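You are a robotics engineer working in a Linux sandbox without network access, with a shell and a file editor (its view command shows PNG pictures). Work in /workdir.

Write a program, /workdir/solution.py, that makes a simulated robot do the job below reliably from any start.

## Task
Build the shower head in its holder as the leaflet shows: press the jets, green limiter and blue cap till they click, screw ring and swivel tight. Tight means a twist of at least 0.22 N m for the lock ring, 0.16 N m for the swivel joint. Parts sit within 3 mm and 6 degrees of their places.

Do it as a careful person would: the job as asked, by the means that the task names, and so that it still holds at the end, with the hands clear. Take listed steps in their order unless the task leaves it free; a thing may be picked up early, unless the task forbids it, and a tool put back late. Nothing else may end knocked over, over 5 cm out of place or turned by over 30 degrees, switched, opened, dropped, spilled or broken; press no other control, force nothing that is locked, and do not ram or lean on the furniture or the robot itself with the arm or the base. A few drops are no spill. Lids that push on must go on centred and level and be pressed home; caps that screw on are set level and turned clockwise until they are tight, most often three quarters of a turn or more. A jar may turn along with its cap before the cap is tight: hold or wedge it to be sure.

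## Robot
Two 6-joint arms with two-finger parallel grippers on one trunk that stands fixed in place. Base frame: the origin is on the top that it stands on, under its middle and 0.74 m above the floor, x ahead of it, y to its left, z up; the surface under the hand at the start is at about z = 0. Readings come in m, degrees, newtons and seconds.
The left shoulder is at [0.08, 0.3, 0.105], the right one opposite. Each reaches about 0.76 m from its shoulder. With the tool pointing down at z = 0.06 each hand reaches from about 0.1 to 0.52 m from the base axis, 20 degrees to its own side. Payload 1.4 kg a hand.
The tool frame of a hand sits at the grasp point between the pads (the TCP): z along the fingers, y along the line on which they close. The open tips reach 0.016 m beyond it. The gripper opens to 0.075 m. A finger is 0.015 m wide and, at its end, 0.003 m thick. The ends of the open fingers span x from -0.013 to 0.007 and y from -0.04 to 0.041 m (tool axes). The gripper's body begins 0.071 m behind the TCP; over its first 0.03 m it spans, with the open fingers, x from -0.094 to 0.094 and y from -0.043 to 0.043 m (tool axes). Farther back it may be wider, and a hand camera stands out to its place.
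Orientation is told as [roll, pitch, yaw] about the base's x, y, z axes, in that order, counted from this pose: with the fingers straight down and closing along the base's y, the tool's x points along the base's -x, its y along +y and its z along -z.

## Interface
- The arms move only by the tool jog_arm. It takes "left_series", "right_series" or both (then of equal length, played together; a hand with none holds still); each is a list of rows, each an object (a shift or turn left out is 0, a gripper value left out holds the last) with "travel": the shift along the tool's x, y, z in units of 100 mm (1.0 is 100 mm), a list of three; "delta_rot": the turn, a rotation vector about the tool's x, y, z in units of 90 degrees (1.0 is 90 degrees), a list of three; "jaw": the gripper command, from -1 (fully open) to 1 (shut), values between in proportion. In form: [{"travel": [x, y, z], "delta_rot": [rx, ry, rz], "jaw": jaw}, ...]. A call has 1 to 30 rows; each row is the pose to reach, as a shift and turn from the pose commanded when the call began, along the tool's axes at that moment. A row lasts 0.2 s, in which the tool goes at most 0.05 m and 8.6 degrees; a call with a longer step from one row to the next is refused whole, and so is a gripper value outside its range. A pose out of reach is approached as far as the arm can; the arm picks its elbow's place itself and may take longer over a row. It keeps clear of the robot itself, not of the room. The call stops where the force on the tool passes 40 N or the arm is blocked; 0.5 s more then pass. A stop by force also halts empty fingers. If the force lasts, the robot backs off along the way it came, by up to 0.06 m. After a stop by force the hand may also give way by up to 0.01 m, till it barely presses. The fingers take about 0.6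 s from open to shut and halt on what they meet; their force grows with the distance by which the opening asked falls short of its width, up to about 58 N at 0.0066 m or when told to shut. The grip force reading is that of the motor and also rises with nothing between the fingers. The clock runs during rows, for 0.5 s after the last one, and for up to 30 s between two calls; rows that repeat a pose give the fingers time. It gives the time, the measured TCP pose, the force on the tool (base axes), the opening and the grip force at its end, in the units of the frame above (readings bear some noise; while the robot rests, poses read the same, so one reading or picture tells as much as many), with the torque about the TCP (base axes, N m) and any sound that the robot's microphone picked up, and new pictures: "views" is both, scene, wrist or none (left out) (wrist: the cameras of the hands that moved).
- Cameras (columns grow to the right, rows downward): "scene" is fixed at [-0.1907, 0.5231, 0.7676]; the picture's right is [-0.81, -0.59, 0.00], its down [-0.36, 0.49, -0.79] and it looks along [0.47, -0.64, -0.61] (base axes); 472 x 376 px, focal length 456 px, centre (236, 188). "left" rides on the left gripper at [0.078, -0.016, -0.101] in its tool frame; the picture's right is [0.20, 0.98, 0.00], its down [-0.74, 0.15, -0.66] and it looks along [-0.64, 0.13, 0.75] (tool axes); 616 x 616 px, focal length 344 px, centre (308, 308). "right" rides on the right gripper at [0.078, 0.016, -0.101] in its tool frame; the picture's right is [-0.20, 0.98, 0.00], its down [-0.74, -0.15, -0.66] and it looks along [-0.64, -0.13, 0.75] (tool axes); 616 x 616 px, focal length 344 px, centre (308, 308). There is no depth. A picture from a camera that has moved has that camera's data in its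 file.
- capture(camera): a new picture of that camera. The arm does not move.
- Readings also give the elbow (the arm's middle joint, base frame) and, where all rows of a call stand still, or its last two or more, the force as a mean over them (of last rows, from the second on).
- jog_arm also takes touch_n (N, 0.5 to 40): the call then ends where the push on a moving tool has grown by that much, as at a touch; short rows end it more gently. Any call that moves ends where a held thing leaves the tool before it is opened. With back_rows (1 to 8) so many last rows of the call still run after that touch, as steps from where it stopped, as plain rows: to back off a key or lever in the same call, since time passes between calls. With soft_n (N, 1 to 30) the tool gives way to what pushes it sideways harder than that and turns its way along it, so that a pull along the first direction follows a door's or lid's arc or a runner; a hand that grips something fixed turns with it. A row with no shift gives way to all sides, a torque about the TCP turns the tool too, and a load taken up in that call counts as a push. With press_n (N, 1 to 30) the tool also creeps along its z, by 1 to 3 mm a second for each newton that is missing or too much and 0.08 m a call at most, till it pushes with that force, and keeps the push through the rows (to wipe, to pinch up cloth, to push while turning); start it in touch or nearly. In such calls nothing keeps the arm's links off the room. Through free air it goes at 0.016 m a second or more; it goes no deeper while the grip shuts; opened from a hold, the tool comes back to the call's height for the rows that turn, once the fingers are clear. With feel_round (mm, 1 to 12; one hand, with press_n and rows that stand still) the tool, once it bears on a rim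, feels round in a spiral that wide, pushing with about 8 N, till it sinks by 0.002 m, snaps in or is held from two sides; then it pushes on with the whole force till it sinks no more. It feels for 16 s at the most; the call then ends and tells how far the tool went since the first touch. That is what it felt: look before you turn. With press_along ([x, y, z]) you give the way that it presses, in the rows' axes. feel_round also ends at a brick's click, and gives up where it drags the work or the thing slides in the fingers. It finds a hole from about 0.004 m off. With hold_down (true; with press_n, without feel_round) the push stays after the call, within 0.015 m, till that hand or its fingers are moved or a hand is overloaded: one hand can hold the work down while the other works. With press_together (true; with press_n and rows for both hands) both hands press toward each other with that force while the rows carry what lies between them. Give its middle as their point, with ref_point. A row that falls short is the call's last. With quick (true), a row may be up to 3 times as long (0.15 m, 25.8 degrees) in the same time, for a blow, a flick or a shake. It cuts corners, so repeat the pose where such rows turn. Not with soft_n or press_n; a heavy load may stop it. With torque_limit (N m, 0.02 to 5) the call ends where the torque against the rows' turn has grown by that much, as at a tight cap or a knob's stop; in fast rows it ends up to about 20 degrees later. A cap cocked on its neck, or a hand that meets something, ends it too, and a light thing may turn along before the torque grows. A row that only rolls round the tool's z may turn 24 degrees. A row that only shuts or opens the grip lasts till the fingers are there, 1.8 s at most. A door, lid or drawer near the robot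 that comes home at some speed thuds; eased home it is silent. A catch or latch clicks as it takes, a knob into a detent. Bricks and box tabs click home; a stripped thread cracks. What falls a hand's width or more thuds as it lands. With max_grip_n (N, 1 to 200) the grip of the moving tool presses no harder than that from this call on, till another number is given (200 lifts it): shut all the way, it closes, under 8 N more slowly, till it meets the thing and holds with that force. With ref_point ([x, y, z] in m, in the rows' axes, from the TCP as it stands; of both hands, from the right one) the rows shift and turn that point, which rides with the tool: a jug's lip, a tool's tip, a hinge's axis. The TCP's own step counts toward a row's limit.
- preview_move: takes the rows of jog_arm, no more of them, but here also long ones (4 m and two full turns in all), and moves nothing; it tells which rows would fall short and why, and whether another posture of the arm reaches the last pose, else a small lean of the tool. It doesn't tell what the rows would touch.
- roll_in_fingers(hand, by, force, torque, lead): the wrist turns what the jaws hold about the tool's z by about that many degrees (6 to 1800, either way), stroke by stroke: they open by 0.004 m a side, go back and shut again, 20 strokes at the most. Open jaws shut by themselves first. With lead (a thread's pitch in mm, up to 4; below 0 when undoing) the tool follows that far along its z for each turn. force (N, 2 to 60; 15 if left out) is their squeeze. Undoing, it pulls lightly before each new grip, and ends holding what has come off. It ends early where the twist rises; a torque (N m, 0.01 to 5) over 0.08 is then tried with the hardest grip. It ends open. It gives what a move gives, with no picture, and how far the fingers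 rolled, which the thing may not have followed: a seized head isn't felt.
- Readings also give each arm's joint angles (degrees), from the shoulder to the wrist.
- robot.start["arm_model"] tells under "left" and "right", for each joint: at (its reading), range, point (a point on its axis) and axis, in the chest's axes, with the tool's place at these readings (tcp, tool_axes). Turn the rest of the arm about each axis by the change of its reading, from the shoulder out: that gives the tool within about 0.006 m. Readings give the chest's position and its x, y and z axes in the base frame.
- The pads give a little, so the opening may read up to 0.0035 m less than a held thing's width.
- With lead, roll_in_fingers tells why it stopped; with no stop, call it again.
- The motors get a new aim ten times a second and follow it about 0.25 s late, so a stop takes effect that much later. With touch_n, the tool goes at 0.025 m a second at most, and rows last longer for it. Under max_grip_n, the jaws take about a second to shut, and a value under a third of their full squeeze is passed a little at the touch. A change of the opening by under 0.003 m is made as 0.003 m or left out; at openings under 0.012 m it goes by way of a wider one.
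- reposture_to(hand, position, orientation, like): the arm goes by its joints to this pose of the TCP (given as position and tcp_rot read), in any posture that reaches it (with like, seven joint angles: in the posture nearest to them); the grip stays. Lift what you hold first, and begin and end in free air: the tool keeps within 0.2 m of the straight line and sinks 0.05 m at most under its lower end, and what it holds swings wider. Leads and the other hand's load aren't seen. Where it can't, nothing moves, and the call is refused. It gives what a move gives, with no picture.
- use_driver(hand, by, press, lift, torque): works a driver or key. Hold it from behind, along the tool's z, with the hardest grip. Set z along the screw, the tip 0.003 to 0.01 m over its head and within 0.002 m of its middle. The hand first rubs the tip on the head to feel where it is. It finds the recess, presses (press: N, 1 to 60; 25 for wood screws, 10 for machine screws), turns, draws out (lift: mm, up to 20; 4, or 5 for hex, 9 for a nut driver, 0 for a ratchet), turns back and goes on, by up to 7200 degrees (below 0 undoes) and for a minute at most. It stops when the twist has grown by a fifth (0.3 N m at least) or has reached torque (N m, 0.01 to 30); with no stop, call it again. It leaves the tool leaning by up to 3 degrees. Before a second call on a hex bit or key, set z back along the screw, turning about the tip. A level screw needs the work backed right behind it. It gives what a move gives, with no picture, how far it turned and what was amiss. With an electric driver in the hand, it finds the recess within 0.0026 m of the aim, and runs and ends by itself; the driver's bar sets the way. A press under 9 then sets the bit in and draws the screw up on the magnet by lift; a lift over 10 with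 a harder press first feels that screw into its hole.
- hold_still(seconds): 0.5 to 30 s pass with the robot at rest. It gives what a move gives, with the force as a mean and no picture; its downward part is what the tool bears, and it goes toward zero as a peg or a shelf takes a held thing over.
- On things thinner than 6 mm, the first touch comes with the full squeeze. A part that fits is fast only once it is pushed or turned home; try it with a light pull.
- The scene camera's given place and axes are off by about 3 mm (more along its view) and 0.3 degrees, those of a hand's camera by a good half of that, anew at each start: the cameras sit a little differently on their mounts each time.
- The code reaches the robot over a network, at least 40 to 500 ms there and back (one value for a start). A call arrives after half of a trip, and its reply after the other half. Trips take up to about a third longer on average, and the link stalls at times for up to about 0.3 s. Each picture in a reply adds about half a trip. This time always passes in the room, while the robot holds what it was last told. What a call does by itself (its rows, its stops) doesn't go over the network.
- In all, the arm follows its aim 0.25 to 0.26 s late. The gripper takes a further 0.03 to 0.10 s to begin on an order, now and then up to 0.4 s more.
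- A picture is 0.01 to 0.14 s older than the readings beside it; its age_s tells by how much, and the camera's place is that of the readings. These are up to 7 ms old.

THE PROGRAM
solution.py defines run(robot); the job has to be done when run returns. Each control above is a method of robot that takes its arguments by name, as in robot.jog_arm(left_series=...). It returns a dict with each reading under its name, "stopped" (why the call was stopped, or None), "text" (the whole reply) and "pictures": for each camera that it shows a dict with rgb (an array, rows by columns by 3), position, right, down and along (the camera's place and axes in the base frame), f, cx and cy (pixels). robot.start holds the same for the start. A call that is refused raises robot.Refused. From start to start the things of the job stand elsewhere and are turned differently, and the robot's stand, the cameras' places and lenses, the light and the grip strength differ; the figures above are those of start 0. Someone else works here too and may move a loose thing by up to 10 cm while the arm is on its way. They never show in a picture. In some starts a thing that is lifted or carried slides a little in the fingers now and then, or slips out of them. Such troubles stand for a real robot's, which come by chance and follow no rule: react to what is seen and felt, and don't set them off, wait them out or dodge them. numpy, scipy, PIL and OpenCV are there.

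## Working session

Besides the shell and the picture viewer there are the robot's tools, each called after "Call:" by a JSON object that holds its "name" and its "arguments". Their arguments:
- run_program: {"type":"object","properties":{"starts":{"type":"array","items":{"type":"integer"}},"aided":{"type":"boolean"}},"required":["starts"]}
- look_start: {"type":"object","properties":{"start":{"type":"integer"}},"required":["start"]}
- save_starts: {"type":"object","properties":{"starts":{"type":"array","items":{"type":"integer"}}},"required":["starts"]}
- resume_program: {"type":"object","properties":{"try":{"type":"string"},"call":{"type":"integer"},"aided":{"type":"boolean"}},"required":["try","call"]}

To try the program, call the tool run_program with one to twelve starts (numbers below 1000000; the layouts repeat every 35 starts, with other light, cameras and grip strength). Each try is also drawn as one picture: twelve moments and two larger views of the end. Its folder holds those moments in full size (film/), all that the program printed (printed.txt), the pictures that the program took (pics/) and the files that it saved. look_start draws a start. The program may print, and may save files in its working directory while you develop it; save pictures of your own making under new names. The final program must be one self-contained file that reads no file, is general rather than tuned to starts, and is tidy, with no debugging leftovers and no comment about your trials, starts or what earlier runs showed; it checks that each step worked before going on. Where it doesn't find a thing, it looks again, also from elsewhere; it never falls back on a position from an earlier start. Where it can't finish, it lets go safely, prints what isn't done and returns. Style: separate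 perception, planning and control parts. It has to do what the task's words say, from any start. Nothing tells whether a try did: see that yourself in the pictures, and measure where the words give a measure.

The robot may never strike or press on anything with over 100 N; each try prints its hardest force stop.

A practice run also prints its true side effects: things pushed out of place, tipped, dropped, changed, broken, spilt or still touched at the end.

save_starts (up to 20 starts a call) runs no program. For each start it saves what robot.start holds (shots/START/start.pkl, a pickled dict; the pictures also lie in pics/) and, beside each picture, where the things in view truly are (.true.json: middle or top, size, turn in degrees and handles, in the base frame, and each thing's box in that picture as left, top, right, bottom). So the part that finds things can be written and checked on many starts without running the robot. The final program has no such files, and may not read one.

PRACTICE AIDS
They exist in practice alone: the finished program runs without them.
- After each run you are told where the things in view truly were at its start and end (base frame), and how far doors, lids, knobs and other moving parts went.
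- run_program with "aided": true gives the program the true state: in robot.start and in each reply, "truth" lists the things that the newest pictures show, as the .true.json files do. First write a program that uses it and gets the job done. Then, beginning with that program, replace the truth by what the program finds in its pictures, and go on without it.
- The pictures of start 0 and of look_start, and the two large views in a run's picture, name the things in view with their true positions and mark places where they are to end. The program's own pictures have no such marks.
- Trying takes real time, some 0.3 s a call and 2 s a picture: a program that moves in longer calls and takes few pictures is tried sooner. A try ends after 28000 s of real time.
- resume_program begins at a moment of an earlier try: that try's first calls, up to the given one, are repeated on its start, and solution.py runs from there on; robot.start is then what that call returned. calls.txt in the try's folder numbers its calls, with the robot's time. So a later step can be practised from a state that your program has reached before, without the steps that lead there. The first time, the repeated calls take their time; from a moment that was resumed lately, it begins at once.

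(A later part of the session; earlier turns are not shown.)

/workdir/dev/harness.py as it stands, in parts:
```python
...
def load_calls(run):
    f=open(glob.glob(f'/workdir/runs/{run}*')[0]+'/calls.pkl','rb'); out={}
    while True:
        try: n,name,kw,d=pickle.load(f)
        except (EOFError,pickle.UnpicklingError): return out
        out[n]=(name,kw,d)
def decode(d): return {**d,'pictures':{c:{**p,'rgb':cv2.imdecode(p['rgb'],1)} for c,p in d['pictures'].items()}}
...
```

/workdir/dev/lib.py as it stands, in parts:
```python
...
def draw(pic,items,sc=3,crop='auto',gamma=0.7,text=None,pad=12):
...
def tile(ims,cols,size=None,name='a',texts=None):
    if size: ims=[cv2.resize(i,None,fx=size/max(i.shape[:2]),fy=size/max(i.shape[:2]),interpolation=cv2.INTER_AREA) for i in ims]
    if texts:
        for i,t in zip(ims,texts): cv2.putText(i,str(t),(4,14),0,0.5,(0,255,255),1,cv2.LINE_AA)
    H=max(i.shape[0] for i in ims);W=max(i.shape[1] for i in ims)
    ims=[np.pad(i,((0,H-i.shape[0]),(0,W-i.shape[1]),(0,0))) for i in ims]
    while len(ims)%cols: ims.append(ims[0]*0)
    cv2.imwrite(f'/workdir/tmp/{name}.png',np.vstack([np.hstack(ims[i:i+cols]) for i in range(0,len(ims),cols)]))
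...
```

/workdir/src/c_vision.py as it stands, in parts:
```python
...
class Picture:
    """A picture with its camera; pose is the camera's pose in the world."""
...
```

View /workdir/runs/052_start13/film.png

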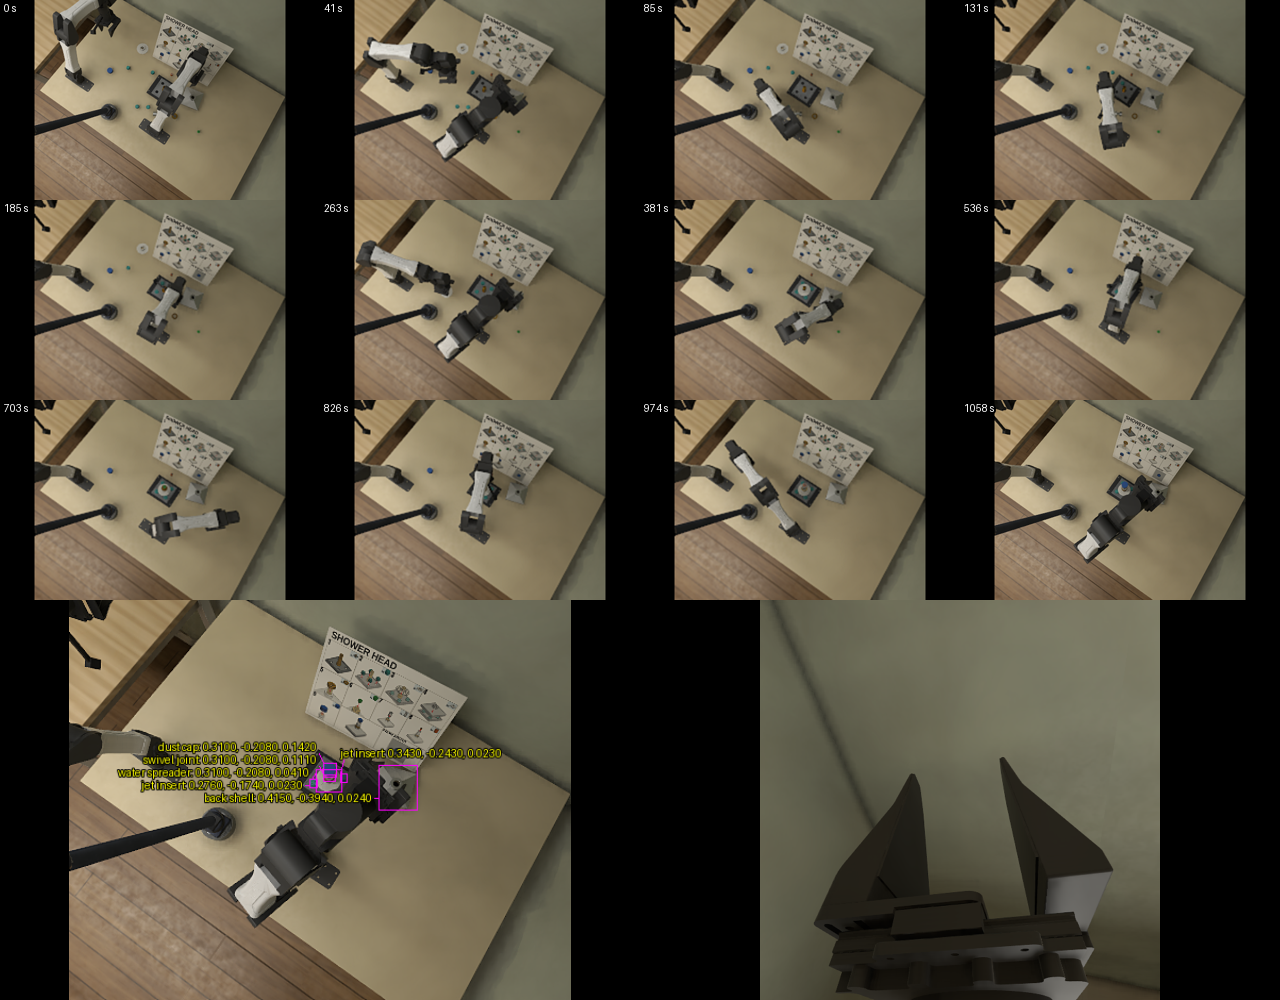

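```bash
cd /workdir; cat dev/harness.py dev/lib.py; cat src/c_vision.py src/i_hand.py
```

```text
exec(open('/workdir/dev/lib.py').read())
def load_calls(run):
    f=open(glob.glob(f'/workdir/runs/{run}*')[0]+'/calls.pkl','rb'); out={}
    while True:
        try: n,name,kw,d=pickle.load(f)
        except (EOFError,pickle.UnpicklingError): return out
        out[n]=(name,kw,d)
def decode(d): return {**d,'pictures':{c:{**p,'rgb':cv2.imdecode(p['rgb'],1)} for c,p in d['pictures'].items()}}
def extra(r): return ' | '.join(l for l in r['text'].split('\n') if not l.startswith(('left_','right_','chest','clock','right joints allow','left joints allow','stops so far')))
KIND={'jet insert':JET,'water spreader':SPREADER,'back shell':SHELL,'lock ring':RING,'flow limiter':LIMITER,'swivel joint':SWIVEL,'grit filter':FILTER,'dust cap':CAP}
def all_truth(start):
    seen={}
    for f in glob.glob(f'/workdir/shots/{start}/pics/*.true.json'):
        for t in json.load(open(f))['things']: seen[(t['name'],tuple(t['centre'][:2]))]=t
    return list(seen.values())
def survey_data(run):
    d=pickle.load(open(glob.glob(f'/workdir/runs/{run}*')[0]+'/meta.pkl','rb')); C=load_calls(run); cal=Calibration(Linkage('right'),d['cal'][0]); cal.adopt(*d['cal'][1:]); d['pics']=[]; d['calibration']=cal; d['start']=decode(C[0][2])
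    for tag,side,n,q,w,tr in d['meta']:
        if side in C[n][2]['pictures']: p=HandPicture(decode(C[n][2])['pictures'][side],cal,q,w); p.tag,p.truth=tag,tr; d['pics'].append(p)
    return d
def pics(run,ns,crop=(150,100,470,420),sc=1.5,cols=3,cam=None,gamma=.7):
    C=load_calls(run); ims=[]
    for n in ns:
        for c,data in decode(C[n][2])['pictures'].items():
            if cam in (None,c): ims.append(draw(Picture(data,c),[],sc=sc,crop=crop,gamma=gamma,text=str(n)))
    tile(ims,cols)
def aims_of(C,side='right'):
    """joint aims of each row of each call, by chaining the rows"""
    L=Linkage(side); d=C[0][2]; cmd=pose_from_reading(d[side+'_position'],d[side+'_tcp_rot']); out={}
    for n in sorted(C):
        name,kw,d=C[n]
        if name=='reposture_to' and kw['hand']==side: cmd=pose_from_reading(kw['position'],kw['orientation'])
        if name=='jog_arm' and side+'_series' in kw:
            P=[cmd@twist(np.r_[np.array(r['travel'])/10,np.array(r['delta_rot'])*math.pi/2]) for r in kw[side+'_series']]
            out[n]=[L.solve(p) for p in P]; cmd=P[-1]
            if 'now the measured one' in d['text']: cmd=pose_from_reading(d[side+'_position'],d[side+'_tcp_rot'])
    return out
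def reading(d,side='right'): return Linkage(side).solve(pose_from_reading(d[side+'_position'],d[side+'_tcp_rot']))
class Stop(BaseException): pass
class Replay:
    class Refused(Exception): pass
    def __init__(s,run,last): s.C=load_calls(run); s.n=0; s.last=last; s.start=decode(s.C[0][2])
    def __getattr__(s,name):
        if name.startswith('__'): raise AttributeError(name)
        def call(**kw):
            if s.n+.5 in s.C and s.C[s.n+.5][0]==name: raise s.Refused(s.C.pop(s.n+.5)[2]['refused'])
            s.n+=1
            if s.n>s.last: raise Stop()
            assert s.C[s.n][0]==name,(s.n,name,s.C[s.n][0]); return decode(s.C[s.n][2])
        return call
def replay(run,last):
    """runs the program on the recorded replies till it asks for call last+1; gives the job and the stack's locals"""
    job=Job(Replay(run,last))
    try: job.build()
    except Stop as e:
        tb=e.__traceback__; frames={}
        while tb: frames[tb.tb_frame.f_code.co_name]=tb.tb_frame.f_locals; tb=tb.tb_next
        return job,frames
"""dev loader: executes the source files into one namespace"""
import glob,pickle,sys,os,time,json
for _f in sorted(glob.glob('/workdir/src/*.py')): exec(compile(open(_f).read(),_f,'exec'))
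np.set_printoptions(suppress=True,linewidth=200,precision=2)
def draw(pic,items,sc=3,crop='auto',gamma=0.7,text=None,pad=12):
    im=cv2.resize((255*pic.rgb[:,:,::-1]**gamma).astype(np.uint8),None,fx=sc,fy=sc,interpolation=cv2.INTER_CUBIC); U=[]
    for it in items:
        t=Trace(pic,*it)
        if not t.count: continue
        off,cl=t.offsets(2); U.append(t.pixels)
        for uv,o,c in zip(t.pixels,off,cl):
            cv2.circle(im,tuple(np.rint(((uv+.5)*sc-.5)*4).astype(int)),5,(0,255,0) if abs(o)<.7 and c>.3 else (0,0,255),-1,cv2.LINE_AA,2)
    if isinstance(crop,str) and U:
        u=np.vstack(U); lo=np.maximum(u.min(0)-pad,0)*sc; hi=(u.max(0)+pad)*sc; im=im[int(lo[1]):int(hi[1]),int(lo[0]):int(hi[0])]
    elif crop is not None and not isinstance(crop,str): im=im[int(crop[1]*sc):int(crop[3]*sc),int(crop[0]*sc):int(crop[2]*sc)]
    im=np.ascontiguousarray(im[::-1,::-1] if pic.size[0]==616 else im)
    if text: cv2.putText(im,text,(4,18),0,0.6,(0,255,255),2)
    return im
def tile(ims,cols,size=None,name='a',texts=None):
    if size: ims=[cv2.resize(i,None,fx=size/max(i.shape[:2]),fy=size/max(i.shape[:2]),interpolation=cv2.INTER_AREA) for i in ims]
    if texts:
        for i,t in zip(ims,texts): cv2.putText(i,str(t),(4,14),0,0.5,(0,255,255),1,cv2.LINE_AA)
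    H=max(i.shape[0] for i in ims);W=max(i.shape[1] for i in ims)
    ims=[np.pad(i,((0,H-i.shape[0]),(0,W-i.shape[1]),(0,0))) for i in ims]
    while len(ims)%cols: ims.append(ims[0]*0)
    cv2.imwrite(f'/workdir/tmp/{name}.png',np.vstack([np.hstack(ims[i:i+cols]) for i in range(0,len(ims),cols)]))
def bundle(make,dims,free,obs,rounds=4,reach=2.5,dsd=1.0):
    """obs: list of (picture, pose, prior, screens); dims in mm"""
    dims=dict(dims); poses=[o[1] for o in obs]
    for it in range(rounds):
        body=make(dims); pert=[make({**dims,k:dims[k]+1e-4}) for k in free]; D=[]
        for (pic,T0,Pr,scr),T in zip(obs,poses):
            t=Trace(pic,body,T,scr); off,cl=t.offsets(reach); J=t.jacobian(); eye=inverse(T)[:3,3]; n=len(body.outline(eye).points); cols=[]
            for b in pert:
                P=b.outline(eye).points
                cols.append(((P[t.index]-t.own)*J[:,:3]).sum(1)/1e-4 if len(P)==n else np.zeros(t.count))
            D.append((off,cl,J,np.stack(cols,1),Pr,untwist(inverse(T0)@T)))
        xs=[np.zeros(6) for _ in obs]; d=np.zeros(len(free))
        for s in np.geomspace(reach*.7,.45,7):
            A=np.eye(len(free))/dsd**2; g=np.zeros(len(free)); keep=[]
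            for (off,cl,J,Jd,Pr,e),x in zip(D,xs):
                r=off-J@x-Jd@d; w=cl/(1+(r/s)**2)**2
                Hi=np.linalg.inv(J.T@(J*w[:,None])+Pr); B=J.T@(Jd*w[:,None]); gp=J.T@(w*off)-Pr@e
                A+=Jd.T@(Jd*w[:,None])-B.T@Hi@B; g+=Jd.T@(w*off)-B.T@Hi@gp; keep.append((Hi,B,gp))
            d=np.linalg.solve(A,g); xs=[Hi@(gp-B@d) for Hi,B,gp in keep]
        for k,dd in zip(free,d): dims[k]=float(dims[k]+dd)
        poses=[T@twist(x) for T,x in zip(poses,xs)]
    return dims,poses,dict(zip(free,np.sqrt(np.diag(np.linalg.inv(A))).round(2).tolist()))
def plot(series,W=520,H=270,title='',x=None):
    im=np.full((H,W,3),255,np.uint8); lo=min(np.min(s) for s in series); hi=max(np.max(s) for s in series)+1e-9
    step=10**math.floor(math.log10((hi-lo)/2.5)); step*=5 if (hi-lo)/step>20 else 2 if (hi-lo)/step>10 else 1
    Y_=lambda v:int(H-8-(v-lo)/(hi-lo)*(H-24))
    for v in np.arange(math.ceil(lo/step)*step,hi,step): cv2.line(im,(0,Y_(v)),(W,Y_(v)),(215,215,215)); cv2.putText(im,f'{v:.3g}',(0,Y_(v)),0,.35,(0,0,0),1,cv2.LINE_AA)
    for s,c in zip(series,[(200,0,0),(0,0,220),(0,150,0),(0,140,220),(150,0,150),(0,0,0)]):
        xs=np.arange(len(s)) if x is None else np.array(x); pts=[(int(30+(W-35)*(a-xs.min())/(np.ptp(xs)+1e-9)),Y_(v)) for a,v in zip(xs,s)]
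        cv2.polylines(im,[np.array(pts)],False,c,1,cv2.LINE_AA)
        for p in pts: cv2.circle(im,p,1,c,-1)
    cv2.putText(im,title,(W//2,12),0,.45,(0,0,0),1,cv2.LINE_AA); return im
# =============================================================================
# Perception: pictures, and fitting the models' edges to them
# =============================================================================

class Picture:
    """A picture with its camera; pose is the camera's pose in the world."""

    def __init__(self, data, camera):
        self.camera, self.masks = camera, None
        self.rgb = np.ascontiguousarray(data["rgb"]).astype(np.float32) / 255
        self.lab = cv2.cvtColor(self.rgb, cv2.COLOR_RGB2Lab)
        self.size = np.array(self.rgb.shape[1::-1])
        self.focal, self.centre = float(data["f"]), np.array([data["cx"], data["cy"]]) - 0.5
        left, _, right = np.linalg.svd(np.array([data["right"], data["down"], data["along"]]).T)
        self.told = frame(left @ right, data["position"])
        self.covered = np.zeros(self.rgb.shape[:2], bool)

    @property
    def pose(self):
        return self.told

    def doubt(self, thing):
        """The covariance with which a thing of known pose is foreseen in the picture."""
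        return spread(5, 0.4)

    def pixels(self, points):
        """Where points of the camera's frame show."""
        return points[..., :2] / np.maximum(points[..., 2:], 1e-3) * self.focal + self.centre

    def rays(self, pixels):
        flat = (np.asarray(pixels, float) - self.centre) / self.focal
        return np.concatenate([flat, np.ones(flat.shape[:-1] + (1,))], -1)

    def on_level(self, pixels, height=0.0):
        """Where the rays through these pixels meet a level plane of the world."""
        pose = self.pose
        rays = self.rays(pixels) @ pose[:3, :3].T
        return pose[:3, 3] + rays * (pose[2, 3] - height) / np.maximum(-rays[..., 2:], 0.05)

    def shows(self, points):
        """Whether points of the camera's frame are in the picture and clear of the gripper."""
        pixels = self.pixels(points)
        inside = (points[:, 2] > 0.02) & (pixels > 3).all(1) & (pixels < self.size - 4).all(1)
        columns, rows = np.rint(pixels[inside]).astype(int).T
        inside[inside] = ~self.covered[rows, columns]
        return inside


def sampled(image, pixels):
    pixels = pixels.astype(np.float32)
    return cv2.remap(image, pixels[..., 0], pixels[..., 1], cv2.INTER_LINEAR, borderMode=cv2.BORDER_REPLICATE)


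def fill_hull(mask, pixels):
    """Sets the mask within the convex hull of the pixels."""
    hull = cv2.convexHull(np.rint(np.clip(pixels, -9999, 9999) * 8).astype(np.int32))
    return cv2.fillConvexPoly(mask, hull, 1, shift=3)


class Trace:
    """The visible edge points of a body in a picture; pose takes the body to the camera's frame."""

    def __init__(self, picture, body, pose, screens=()):
        eye = inverse(pose)[:3, 3]
        edges = body.outline(eye)
        points = carry(pose, edges.points)
        pixels = picture.pixels(points)
        along = picture.pixels(carry(pose, edges.points + 1e-4 * edges.tangents)) - pixels
        out = picture.pixels(carry(pose, edges.points + 1e-4 * edges.outwards)) - pixels
        normals = along[:, ::-1] * (1, -1) / (np.linalg.norm(along, axis=1, keepdims=True) + 1e-12)
        normals *= np.where((normals * out).sum(1) < 0, -1, 1)[:, None]
        seen = picture.shows(points)
        seen[seen] = ~blocked(body.solids, eye, edges.points[seen], -0.15 * MM)
        rims = seen & edges.rim
        beside = pixels[rims] + normals[rims] * (0.25 * MM * picture.focal / points[rims, 2:])
        seen[rims] = ~blocked(body.solids, eye, carry(inverse(pose), picture.rays(beside) * (points[rims, 2:] + 0.2)))
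        for screen, screen_pose in screens:
            back = inverse(screen_pose)
            seen[seen] = ~blocked(screen.solids, back[:3, 3], carry(back, points[seen]), 0.7 * MM)
        self.picture, self.pose, self.count, self.index = picture, pose, int(seen.sum()), np.flatnonzero(seen)
        self.own, self.points, self.pixels = edges.points[seen], points[seen], pixels[seen]
        self.normals, self.contrast, self.rim = normals[seen], edges.contrast[seen], edges.rim[seen]

    def strength(self, reach):
        """How much the picture changes at each half-pixel step across each edge point."""
        steps = np.arange(-reach - 1, reach + 1.01, 0.5)
        across = self.pixels[:, None] + steps[:, None] * self.normals[:, None]
        along = self.normals[:, None, ::-1] * (1, -1)
        colours = sum(sampled(self.picture.lab, across + k * along) for k in (-1, 0, 1)) / 3
        change = (colours[:, 3:-1] - colours[:, 1:-3]) / 2 + (colours[:, 4:] - colours[:, :-4]) / 4
        signed = np.maximum(change[..., 0] * self.contrast[:, None], 0)
        return steps[2:-2], np.where(self.contrast[:, None], signed, np.linalg.norm(change * (1, 1.3, 1.3), axis=2))

    def offsets(self, reach):
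        """How far out of each point the picture's edge lies, and how clear it is (0 to 1)."""
        steps, strength = self.strength(reach)
        inner = strength[:, 1:-1]
        peaks = (inner >= strength[:, :-2]) & (inner > strength[:, 2:])
        scores = peaks * np.sqrt(inner) * np.exp(-(steps[1:-1] / reach) ** 2)
        best = scores.argmax(1) + 1
        before, top, after = (strength[np.arange(self.count), best + k] for k in (-1, 0, 1))
        fine = np.clip((before - after) / 2 / np.minimum(before - 2 * top + after, -1e-6), -0.5, 0.5)
        return steps[best] + fine / 2, (scores.max(1) > 0) * top ** 2 / (top ** 2 + 9)

    def jacobian(self):
        """How far each point moves across its edge when the body shifts and turns in its own frame."""
        depth = self.points[:, 2:]
        inward = -(self.normals * self.points[:, :2]).sum(1, keepdims=True) / depth
        slope = np.hstack([self.normals, inward]) * self.picture.focal / depth @ self.pose[:3, :3]
        return np.hstack([slope, np.cross(self.own, slope)])


# pose: body to camera; quality: the share of edge points that agree; information: from the picture alone.
Match = namedtuple("Match", "pose quality count information")


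def spread(millimetres, degrees):
    """The covariance of a pose that may be off by so much along and about its three axes."""
    return np.diag(np.r_[np.broadcast_to(millimetres, 3) * MM, np.radians(np.broadcast_to(degrees, 3))] ** 2)


def fit_edges(picture, body, guess, doubt, reaches=(4, 2.5, 2), screens=(), start=None):
    """Moves a guessed pose till the body's edges lie on those of the picture."""
    pose, prior = guess if start is None else start, np.linalg.inv(doubt)
    for reach in reaches:
        trace = Trace(picture, body, pose, screens)
        if trace.count < 8:
            return Match(pose, 0.0, trace.count, np.zeros((6, 6)))
        (offsets, clarity), slopes = trace.offsets(reach), trace.jacobian()
        pull, step = prior @ untwist(inverse(guess) @ pose), np.zeros(6)
        for scale in np.geomspace(reach * 0.7, max(reach * 0.15, 0.45), 7):
            weights = clarity / (1 + ((offsets - slopes @ step) / scale) ** 2) ** 2 / max(scale, 0.8) ** 2
            information = slopes.T @ (slopes * weights[:, None])
            step = np.linalg.solve(information + prior, slopes.T @ (weights * offsets) - pull)
        pose = pose @ twist(step)
    agree = np.abs(offsets - slopes @ step) < 0.9
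    return Match(pose, float((clarity * agree).mean()), trace.count, information)


def slide_onto_edges(picture, body, guess, span, screens=()):
    """The guess, shifted across the picture by up to span pixels to where most edges agree."""
    trace = Trace(picture, body, guess, screens)
    if trace.count < 8:
        return guess
    steps, strength = trace.strength(span * 1.42 + 2)
    strength = cv2.GaussianBlur(strength / (strength + 5), (0, 0), sigmaX=min(1 + span / 12, 3), sigmaY=0.01)
    ticks = np.linspace(-span, span, min(2 * round(span) + 1, 51))
    moves = np.stack(np.meshgrid(ticks, ticks), -1).reshape(-1, 2)
    cells = np.rint((moves @ trace.normals.T - steps[0]) * 2).astype(int)
    best = moves[strength[np.arange(trace.count), cells].sum(1).argmax()]
    middle = trace.pixels.mean(0)
    return turning(picture.rays(middle), picture.rays(middle + best)) @ guess


def locate(picture, body, pose, doubt, screens=()):
    """Finds a body that is expected at a pose in the world; screens are bodies that may hide it."""
    back = inverse(picture.pose)
    guess, screens = back @ pose, [(screen, back @ at) for screen, at in screens]
    span = min(45, 2.5 * math.sqrt(doubt.diagonal()[:3].max()) * picture.focal / length(guess[:3, 3]))
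    if span < 3:
        return fit_edges(picture, body, guess, doubt, screens=screens)
    rolls, reaches = ((0, -3, 3), (10, 6, 4, 2.5, 2)) if doubt[5, 5] > 0.03 ** 2 and span > 15 else ((0,), (4, 2.5, 2))
    starts = [slide_onto_edges(picture, body, about(guess[:3, 3], roll) @ guess, span, screens) for roll in rolls]
    return max((fit_edges(picture, body, guess, doubt, reaches, screens, start) for start in starts),
               key=lambda match: match.quality)


class Estimate:
    """A body's pose, refined from one picture to the next while the camera moves a little."""

    def __init__(self, body, pose, doubt):
        self.body, self.pose, self.doubt, self.match = body, pose, doubt, None

    def refine(self, picture, screens=(), least=0.3):
        """True if the picture showed the body."""
        self.doubt = self.doubt + spread(1, 0.25)
        match = self.match = locate(picture, self.body, self.pose, self.doubt, screens)
        if match.quality > least:
            self.pose = picture.pose @ match.pose
            self.doubt = np.linalg.inv(np.linalg.inv(self.doubt) + match.information)
        return match.quality > least
# =============================================================================
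# Control: looking, taking and setting down
# =============================================================================

def squared_up(held, kind):
    """A part's pose in the tool's frame once the closing pads have centred it."""
    if abs(held[1, 2]) > 0.7:
        return shift(-Y * carry(held, kind.middle)[1]) @ held
    band = UP * carry(inverse(held), 0.012 * UP)[2]
    held = turning(held[:3, 2], held[:3, 2] * (1, 0, 1), carry(held, band)) @ held
    held = shift(-Y * carry(held, band)[1]) @ held
    return held if kind.square else held @ about(UP, bearing(held[1, :2]) - 90)


class Hand(Arm):
    """An arm that looks about, finds its way and handles parts."""

    def __init__(self, robot, side, scene):
        super().__init__(robot, side)
        self.scene, self.planner = scene, None

    @property
    def held(self):
        """What the hand holds, with its pose in the world."""
        return [Thing(self.load.kind, self.pose @ self.load.pose)] if self.load else []

    def screens(self):
        return self.scene.screens() + [(thing.kind.body, thing.pose) for thing in self.held]

    def draw_in(self):
        """From the starting pose to above the arm's own stand."""
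        self.follow([self.joints - (0, 42, 0, 0, 0, 0)])
        self.take_aim()
        self.follow([DRAWN_IN])

    def calibrate(self, picture):
        """Learns from the holder if the picture shows it; gives its pose as seen from here, or None."""
        holder = self.scene.holder
        screens = self.screens()[1:] if self.scene.leaflet is not None else []
        match = locate(picture, HOLDER, holder, picture.doubt(holder) + spread(0.7, 0.2), screens)
        if match.quality < 0.55 or match.count < (60 if len(self.calibration.views) > 3 else 150):
            return None
        self.calibration.learn(picture.joints, match, holder)
        return picture.pose @ match.pose

    def survey(self, picture):
        self.scene.update(picture, self.planner.in_the_way(self, self.joints), self.held)

    def look(self):
        picture = self.picture()
        self.calibrate(picture)
        self.survey(picture)
        return picture

    def travel(self, joints, look=True):
        """Goes to a joint goal; where it is stopped, it comes back and takes more care from then on."""
        route = np.array([self.joints, *self.planner.route(self, joints)])
        try:
            self.follow(route[1:], look=look)
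        except Blocked:
            self.planner.caution = min(self.planner.caution + 0.01, 0.03)
            to_stops = Router.span(route, self.joints)
            leg = np.argmin(to_stops[:-1] + to_stops[1:] - Router.span(route[:-1], route[1:]))
            self.follow(route[leg::-1])
            raise

    def travel_over(self, tool, height=HOVER):
        self.travel(self.joints_for(shift(way_up(self.linkage, tool, height)) @ tool))

    def lift(self, look=False):
        """Leaves the bench."""
        self.rise(way_up(self.linkage, self.pose), look)

    def park(self):
        if np.abs(self.joints - self.parking).max() > 3:
            self.travel(self.parking, look=False)

    def get_bearings(self):
        """Calibrates the arm by looking at the holder from all sides."""
        pictures, middle = [], self.scene.holder[:3, 3] + UP * 0.02
        far = max(0.0, length(middle - self.linkage.root) - 0.5)
        for yaw, lean, distance in ((0, 25, 0.33), (-60, 10, 0.28), (-30, 35, 0.25), (30, 0, 0.26), (70, 25, 0.27),
                                    (-20, 0, 0.3), (40, 35, 0.3), (0, 15, 0.22)):
            router = self.planner.router(self, OPEN)
            joints = self.planner.view(router, middle, distance + far, yaw, lean, (0.08, 0.045, 0.03))
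            if joints is not None and len(self.calibration.views) < 5:
                self.travel(joints)
                pictures.append(self.picture())
                self.calibrate(pictures[-1])
        for picture in pictures:
            self.scene.refine_leaflet(picture)
        for picture in pictures:
            self.scene.update(picture, self.planner.in_the_way(self, picture.joints))

    def rise(self, way, look=False):
        """Goes straight along a way, as far as the arm can."""
        for share in (1, 0.7, 0.45, 0.2):
            pose = shift(way * share) @ self.pose
            if self.linkage.room(self.calibration.solve(pose)) > 0.5:
                return self.move_straight(pose, look)

    def look_again_at(self, planned):
        """Gives a part as it is seen now, and the picture."""
        planned.merit *= 0.3
        picture = self.look()
        near = [thing for thing in self.scene.of_kind(planned.kind) if length(thing.place - planned.place) < 0.04]
        if not near:
            raise Missing(planned, "has been moved")
        return min(near, key=lambda thing: length(thing.place - planned.place)), picture

    def hover_over(self, grasp):
        """Goes over a part and looks; gives the part as now seen if it still lies as the grasp expects."""
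        planned, self.opening = grasp.thing, opened(grasp.hold.width)
        self.travel_over(grasp.tool)
        thing, picture = self.look_again_at(planned)
        turned = angle_between(thing.pose[:3, 2], planned.pose[:3, 2])
        router = self.planner.router(self, self.opening, without=thing)
        free = self.planner.ease(router, grasp.tool, 0) > -math.inf
        return (thing, picture) if free and length(thing.place - planned.place) < 0.008 and turned < 10 else (None, None)

    def close_on(self, grasp, thing, picture):
        """Goes down over a part, following it by eye, and shuts the fingers on it."""
        kind, planned = thing.kind, grasp.thing
        estimate = Estimate(kind.body, thing.pose, thing.doubt(1.5, 4) + picture.doubt(thing.pose))

        def tool_pose():
            estimate.refine(picture, self.scene.screens())
            if estimate.match.count > 15 and estimate.match.quality < (0.25 if kind.chrome else 0.35):
                self.scene.forget(thing)
                raise Missing(thing, "isn't where it was seen")
            lying = abs(planned.pose[2, 2]) < 0.9
            yaw = bearing(estimate.pose[:, 2]) - bearing(planned.pose[:, 2]) if lying else 0
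            return stance(carry(estimate.pose, kind.middle), yaw) @ shift(-planned.place) @ grasp.tool

        self.move_straight(shift(way_up(self.linkage, grasp.tool, 0.016)) @ tool_pose(), look=True)
        picture = self.picture()
        goal = tool_pose()
        for _ in range(2):
            self.approach(goal)
            picture = self.picture()
            goal = tool_pose()
            if length((goal - self.pose)[:3, 3]) < 1.8 * MM:
                break
        self.scene.forget(thing)
        held = squared_up(inverse(self.pose) @ estimate.pose, kind)
        self.shut_on(Load(kind, held, grasp.hold.width), 4 * MM if thing.upright else 7 * MM)

    def shut_on(self, load, tolerance=4 * MM):
        """Shuts the fingers and checks by their opening that they hold the load; the pads give a little."""
        self.grip(0)
        if abs(self.width + 1.5 * MM - load.width) > tolerance:
            self.grip(opened(load.width))
            raise Missing(Thing(load.kind, self.pose @ load.pose), "wasn't gripped as planned")
        self.load = load._replace(width=max(load.width, self.width + 1.5 * MM))

    def watch_load(self, picture):
        """Measures how the part sits between the pads, along which it may have slid and turned."""
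        kind, held, tool = self.load.kind, self.load.pose, self.pose
        screens, pads = self.scene.screens(), (0, 0, 0.011)

        def fitted(pose, millimetres, degrees):
            in_pads = np.kron(np.eye(2), pose[:3, :3])
            doubt = in_pads.T @ spread((millimetres, 0.4, millimetres), (0.7, degrees, 1.5)) @ in_pads
            return locate(picture, kind.body, tool @ pose, doubt, screens)

        match = fitted(held, 0.9, 1)
        others = [about(Y, turn, pads) @ held for turn in (0, -9, 9)]
        if kind.square and match.quality < 0.5:
            others += [held @ about(UP, spin) for spin in range(-45, 45, 6)]
        slid = max((fitted(pose, 2.5, 5) for pose in others), key=lambda each: each.quality)
        match = slid if slid.quality > match.quality + 0.1 else match
        if match.quality > 0.3:
            self.load = self.load._replace(pose=self.calibration.mount @ match.pose)

    def take_as_inverted(self):
        """Concludes that the held part is the other way up than it was thought to be, if it can be."""
        if self.load.kind.reversible:
            self.load = self.load._replace(pose=self.load.pose @ about(Y, 180, self.load.kind.middle))

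    def take(self, grasp):
        """Takes a part and lifts it; False if it doesn't lie as the grasp expects."""
        try:
            thing, picture = self.hover_over(grasp)
            if not thing:
                return False
            self.close_on(grasp, thing, picture)
        except Trouble:
            self.planner.failures.append(grasp)
            raise
        if thing.propped:
            self.rise(UP * max(0.11 - thing.pose[2, 3], 0.02), look=True)
        else:
            self.lift(look=True)
        self.watch_load(self.picture())
        return True

    def let_go(self):
        self.relax()
        load, self.load = self.load, None
        self.grip(opened(load.width))

    def put_down(self, pose):
        """Lowers the held part onto the bench till it stands, and leaves it."""
        kind = self.load.kind
        for depth in np.arange(2.5, 14, 2.5) * MM:
            goal = shift(-UP * depth) @ pose @ inverse(self.load.pose)
            self.glide_down(goal, depth + 0.008)
            if (self.pose - goal)[2, 3] > 1.5 * MM:
                break
        placed = kind.settled(self.held[0].pose)
        self.let_go()
        self.scene.loose.append(Thing(kind, placed, 10))
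        self.lift(look=True)
        self.look()

    def drag(self, haul):
        """Sets the shut fingertips lightly in a part's bore or on the bench behind it, and moves it along."""
        planned, self.opening = haul.thing, 0.0
        self.travel_over(haul.tool)
        thing, _ = self.look_again_at(planned)
        if length(thing.place - planned.place) > 0.012 or thing.upright != planned.upright:
            return
        self.planner.failures.append(haul)
        tool = shift((thing.place - planned.place) * (1, 1, 0)) @ haul.tool
        self.move_straight(shift(way_up(self.linkage, tool, 0.02)) @ tool)
        self.approach(shift(UP * 2 * MM) @ tool)
        force = -3 * UP * (carry(tool, TIPS)[2] > 0.01)
        path = [shift(haul.way * share) @ tool for share in np.r_[0, 0, 0:1:20j, 1]]
        aims = self.aims_for([self.joints_for(pose) for pose in path])
        self.send([self.pushing(aim, carry(pose, TIPS), force) for aim, pose in zip(aims, path)])
        thing.pose, thing.merit = shift((self.pose - tool)[:3, 3] * (1, 1, 0)) @ thing.pose, 1.0
        self.relax()
        self.lift()
        self.scene.unseen[:] = True
        self.look()
```

```bash
cd /workdir; export OMP_NUM_THREADS=1; cat > tmp/t.py <<'E'
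exec(open('/workdir/dev/harness.py').read())
ims=[]
for run,ns in (('052_start13',[164]),('052_start6',[177,180,183,186,187,189,211,233])):
    C=load_calls(run)
    for n in ns:
        for c,data in decode(C[n][2])['pictures'].items():
            ims.append(draw(Picture(data,c),[],sc=0.7 if c!='scene' else .9,crop=None,text=f'{run[4:]} {n}'))
tile(ims,3)
E
python3 tmp/t.py; cat src/e_scene.py; grep -n "def vantage" -A28 src/g_plan.py
```

```text
class Scene:
    """What is known of the bench: the holder with what is built on it, the leaflet, and the loose parts.

    upset holds the kinds of which a part may have fallen.
    """

    CELL = 0.015

    def __init__(self):
        self.holder = self.leaflet = self.cells = self.unseen = None
        self.loose, self.built, self.upset, self.palettes, self.plate = [], [], set(), {}, np.eye(4)
        self.leaflet_doubt = spread((12, 12, 0.1), (0.1, 0.1, 2))

    def settle(self, holder, leaflet):
        """Takes the fixtures' poses, and lays a grid of cells over the bench."""
        self.holder = holder if carry(inverse(holder), leaflet[:3, 3])[0] > 0 else holder @ about(UP, 180)
        self.leaflet = leaflet
        xs, ys = np.meshgrid(*(np.arange(low, high, self.CELL) for low, high in zip(BENCH_LOW, BENCH_HIGH)))
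        self.cells = carry(self.holder, np.c_[xs.ravel(), ys.ravel(), np.zeros(xs.size)])
        self.unseen = np.ones(xs.shape, bool)

    def masks(self, picture):
        if picture.camera not in self.palettes:
            self.palettes[picture.camera] = Palette(picture)
        if picture.masks is None:
            picture.masks = self.palettes[picture.camera].masks(picture)
        return picture.masks

    def screens(self):
        """The bodies that may hide something, with their poses."""
        return [(HOLDER, self.holder), (LEAFLET, self.leaflet), *((part.kind.body, part.pose) for part in self.built)]

    def fixtures(self, colour="pale"):
        """The solids of what isn't loose, with their poses: all, or those that may pass for a vivid colour."""
        built = [(part.kind.hull, part.pose) for part in self.built
                 if colour == "pale" or part.kind.colour in (colour, "brass")]
        return [(HOLDER_SOLIDS * (colour == "pale") + STEM_HULL + WALLS, self.holder),
                (LEAFLET.solids, self.leaflet), *built]

    def way_out(self, kind, pose, way):
        """How far a part has to go in a direction to be clear of the holder and of what is built on it."""
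        work = [(HOLDER, HOLDER_SOLIDS + STEM_HULL, self.holder)]
        work += [(part.kind.body, part.kind.hull, part.pose) for part in self.built]
        spans, distance = [], 0.0
        for body, hull, at in work:
            within = inverse(at) @ pose
            spans += crossings(hull, carry(within, kind.body.edges.points), way @ at[:3, :3], -1.5 * MM)
            spans += crossings(kind.hull, carry(inverse(within), body.edges.points), -way @ pose[:3, :3], -1.5 * MM)
        enters, leaves = np.hstack(spans)
        while (inside := (enters < distance) & (distance < leaves)).any():
            distance = leaves[inside].max()
        return distance

    def over_bench(self, points, margin=0.0):
        flat = carry(inverse(self.holder), points)[..., :2]
        return ((flat > BENCH_LOW + margin) & (flat < BENCH_HIGH - margin)).all(-1)

    def in_sight(self, eye, spots, balls, held=(), colour="pale"):
        """Whether spots of the bench can be seen past the fixtures, the robot and what it holds."""
        clear = self.over_bench(spots) & (spots[:, 2] < 2 * self.CELL)
        for solids, pose in self.fixtures(colour) + [(thing.kind.hull, thing.pose) for thing in held]:
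            back = inverse(pose)
            clear[clear] = ~blocked(solids, carry(back, eye), carry(back, spots[clear]), 4 * MM)
        rays, offsets = spots[clear] - eye, balls[:, :3] - eye
        along = (rays / np.linalg.norm(rays, axis=1, keepdims=True)) @ offsets.T
        clear[clear] = ((offsets ** 2).sum(1) - along.clip(0) ** 2 > (balls[:, 3] + 6 * MM) ** 2).all(1)
        return clear

    def clear_view(self, picture, balls, held, colour="pale"):
        """The mask of the pixels in which a loose part of this colour would stand out."""
        columns, rows = picture.size // 4
        spots = picture.on_level(np.stack(np.meshgrid(range(columns), range(rows)), -1).reshape(-1, 2) * 4 + 1.5)
        clear = self.in_sight(picture.pose[:3, 3], spots, balls, held, colour).reshape(rows, columns)
        return cv2.resize(clear.astype(np.uint8), picture.size, interpolation=cv2.INTER_NEAREST) & ~picture.covered

    def cells_shown(self, picture, camera, balls, held=()):
        """Which cells of the bench such a picture shows well, all round, from a camera pose."""
        points = carry(inverse(camera), self.cells)
        shown = picture.shows(points) & (np.linalg.norm(points, axis=1) < min(0.62, 2.4 * camera[2, 3]))
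        shown[shown] = self.in_sight(camera[:3, 3], self.cells[shown], balls, held)
        return cv2.erode(shown.reshape(self.unseen.shape).astype(np.uint8), np.ones((3, 3), np.uint8)) > 0

    def refine_leaflet(self, picture):
        match = locate(picture, LEAFLET, self.leaflet, self.leaflet_doubt + picture.doubt(self.leaflet))
        if match.quality > 0.45 and match.count > 40:
            information = np.linalg.inv(np.eye(6) + match.information @ picture.doubt(self.leaflet)) @ match.information
            seen = picture.pose @ match.pose
            self.leaflet = stance(seen[:3, 3] * (1, 1, 0), bearing(seen[:, 0]))
            self.leaflet_doubt = np.linalg.inv(np.linalg.inv(self.leaflet_doubt) + information)

    def update(self, picture, balls, held=()):
        """Forgets the parts whose places the picture shows bare, and notes the parts that it shows."""
        masks, clear = self.masks(picture), self.clear_view(picture, balls, held)
        self.unseen &= ~self.cells_shown(picture, picture.pose, balls, held)
        for thing in self.loose[:]:
            if self.share(picture, thing, "bench", clear) > 0.75:
                self.loose.remove(thing)
        for colour in dict.fromkeys(kind.colour for kind in KINDS):
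            kinds = [kind for kind in KINDS if kind.colour == colour]
            view = self.clear_view(picture, balls, held, colour) if self.upset.intersection(kinds) else clear
            mask = masks[colour] & view
            if colour == "pale":
                mask = cv2.morphologyEx(mask, cv2.MORPH_OPEN, np.ones((3, 3), np.uint8))
                mask = cv2.morphologyEx(mask, cv2.MORPH_CLOSE, np.ones((5, 5), np.uint8))
            for pixels in blobs(mask, 60 if colour == "pale" else 20):
                patch = Patch(picture, pixels, view)
                thing = patch.explain([guess for kind in kinds for guess in self.guesses(patch, kind)], self.screens())
                if thing and thing.merit > 1:
                    self.note(thing)

    def guesses(self, patch, kind):
        """How a part may lie to show as this patch. One that may have fallen may lie on the holder, too."""
        if kind not in self.upset:
            return [guess for rest in kind.usual_rests for guess in patch.resting(kind, rest)]
        guesses = [guess for rest in kind.rests[:2 if kind.reversible else None] for guess in patch.resting(kind, rest)
                   if self.way_out(kind, guess.pose, UP) < 2 * MM]
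        spots = patch.picture.on_level(np.tile(patch.middle, (3, 1)), np.array([[0.01], [0.04], [0.07]]))
        near = (np.abs(carry(inverse(self.holder), spots)[:, :2]) < np.add((0.08, 0.095), kind.radius)).all(1).any()
        return guesses + (patch.propped(kind, self.way_out) if near and patch.area > 150 else [])

    def share(self, picture, thing, colour, clear):
        """The share of a thing's outline that has this colour; nothing if too little of it is in view."""
        if carry(inverse(picture.pose), thing.place)[2] < 0.03:
            return 0.0
        outline = silhouette(picture, thing.kind, thing.pose)
        inside = (fill_hull(np.zeros(clear.shape, np.uint8), outline) & clear) > 0
        if inside.sum() < max(0.4 * cv2.contourArea(cv2.convexHull(outline.astype(np.float32))), 25):
            return 0.0
        return self.masks(picture)[colour][inside].mean()

    def note(self, thing):
        """Adds a sighting unless a better one holds its place. A piece of a large part may look like a small one."""
        rivals = [other for other in self.loose if other.kind.colour == thing.kind.colour
                  and length(other.place - thing.place) < max(0.8 * (other.kind.radius + thing.kind.radius), 0.024)]
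        if all(thing.merit > 0.8 * other.merit * (other.kind.radius / thing.kind.radius) ** 1.5 for other in rivals):
            if thing.kind.reversible and any(other.pose[:3, 2] @ thing.pose[:3, 2] < -0.5 for other in rivals):
                thing.pose = thing.pose @ about(Y, 180, thing.kind.middle)
            self.loose = [other for other in self.loose if other not in rivals] + [thing]

    def forget(self, thing):
        self.loose = [other for other in self.loose if other is not thing]

    def of_kind(self, kind):
        return [thing for thing in self.loose if thing.kind is kind]
183:    def vantage(self, arm, tool, body, pose, shunned=()):
184-        """Joints near a tool pose from which the camera shows a body well, past what the hand holds; or None."""
185-        router, picture = self.router(arm, arm.width, arm.load), arm.field_of_view(arm.width)
186-        screens = [screen for screen in self.scene.screens() if screen[0] is not body and not (
187-            screen[0] is HOLDER and body in (PLATE, STEM))]
188-        best, highest = None, 0.0
189-        for aside, rise in ((0, 0), (0, 0.03), (0.03, 0), (0.055, 0.01), (0.08, 0.025), (0.11, 0.05)):
190-            for out in spokes(np.arange(8 if aside else 1) * math.tau / 8):
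191-                moved = shift(aside * out + rise * UP) @ tool
192-                joints = arm.calibration.solve(moved)
193-                if arm.linkage.room(joints) < 2 or (router.gaps(joints) < (0.015, 0.008, 0.004)).any() or any(
194-                        router.span(joints, other) < 0.03 for other in shunned):
195-                    continue
196-                back = inverse(arm.calibration.camera(joints))
197-                held = [(arm.load.kind.body, moved @ arm.load.pose)] if arm.load else []
198-                count = Trace(picture, body, back @ pose, [(screen, back @ at) for screen, at in screens + held]).count
199-                score = math.sqrt(count) * (1 - 2.5 * (aside + rise))
200-                if score > highest:
201-                    best, highest = joints, score
202-        return best
203-
204-    def parking(self, arm):
205-        router = self.router(arm, OPEN)
206-        choices = [RAISED + (swing, 0, 0, 0, 0, 0) for swing in (-15, 0, -30, 15, 30)]
207-        return max(choices, key=lambda joints: min(*router.gaps(joints)[1:], 0.03))
208-
209-    # ---- grasps
210-
211-    @staticmethod
```

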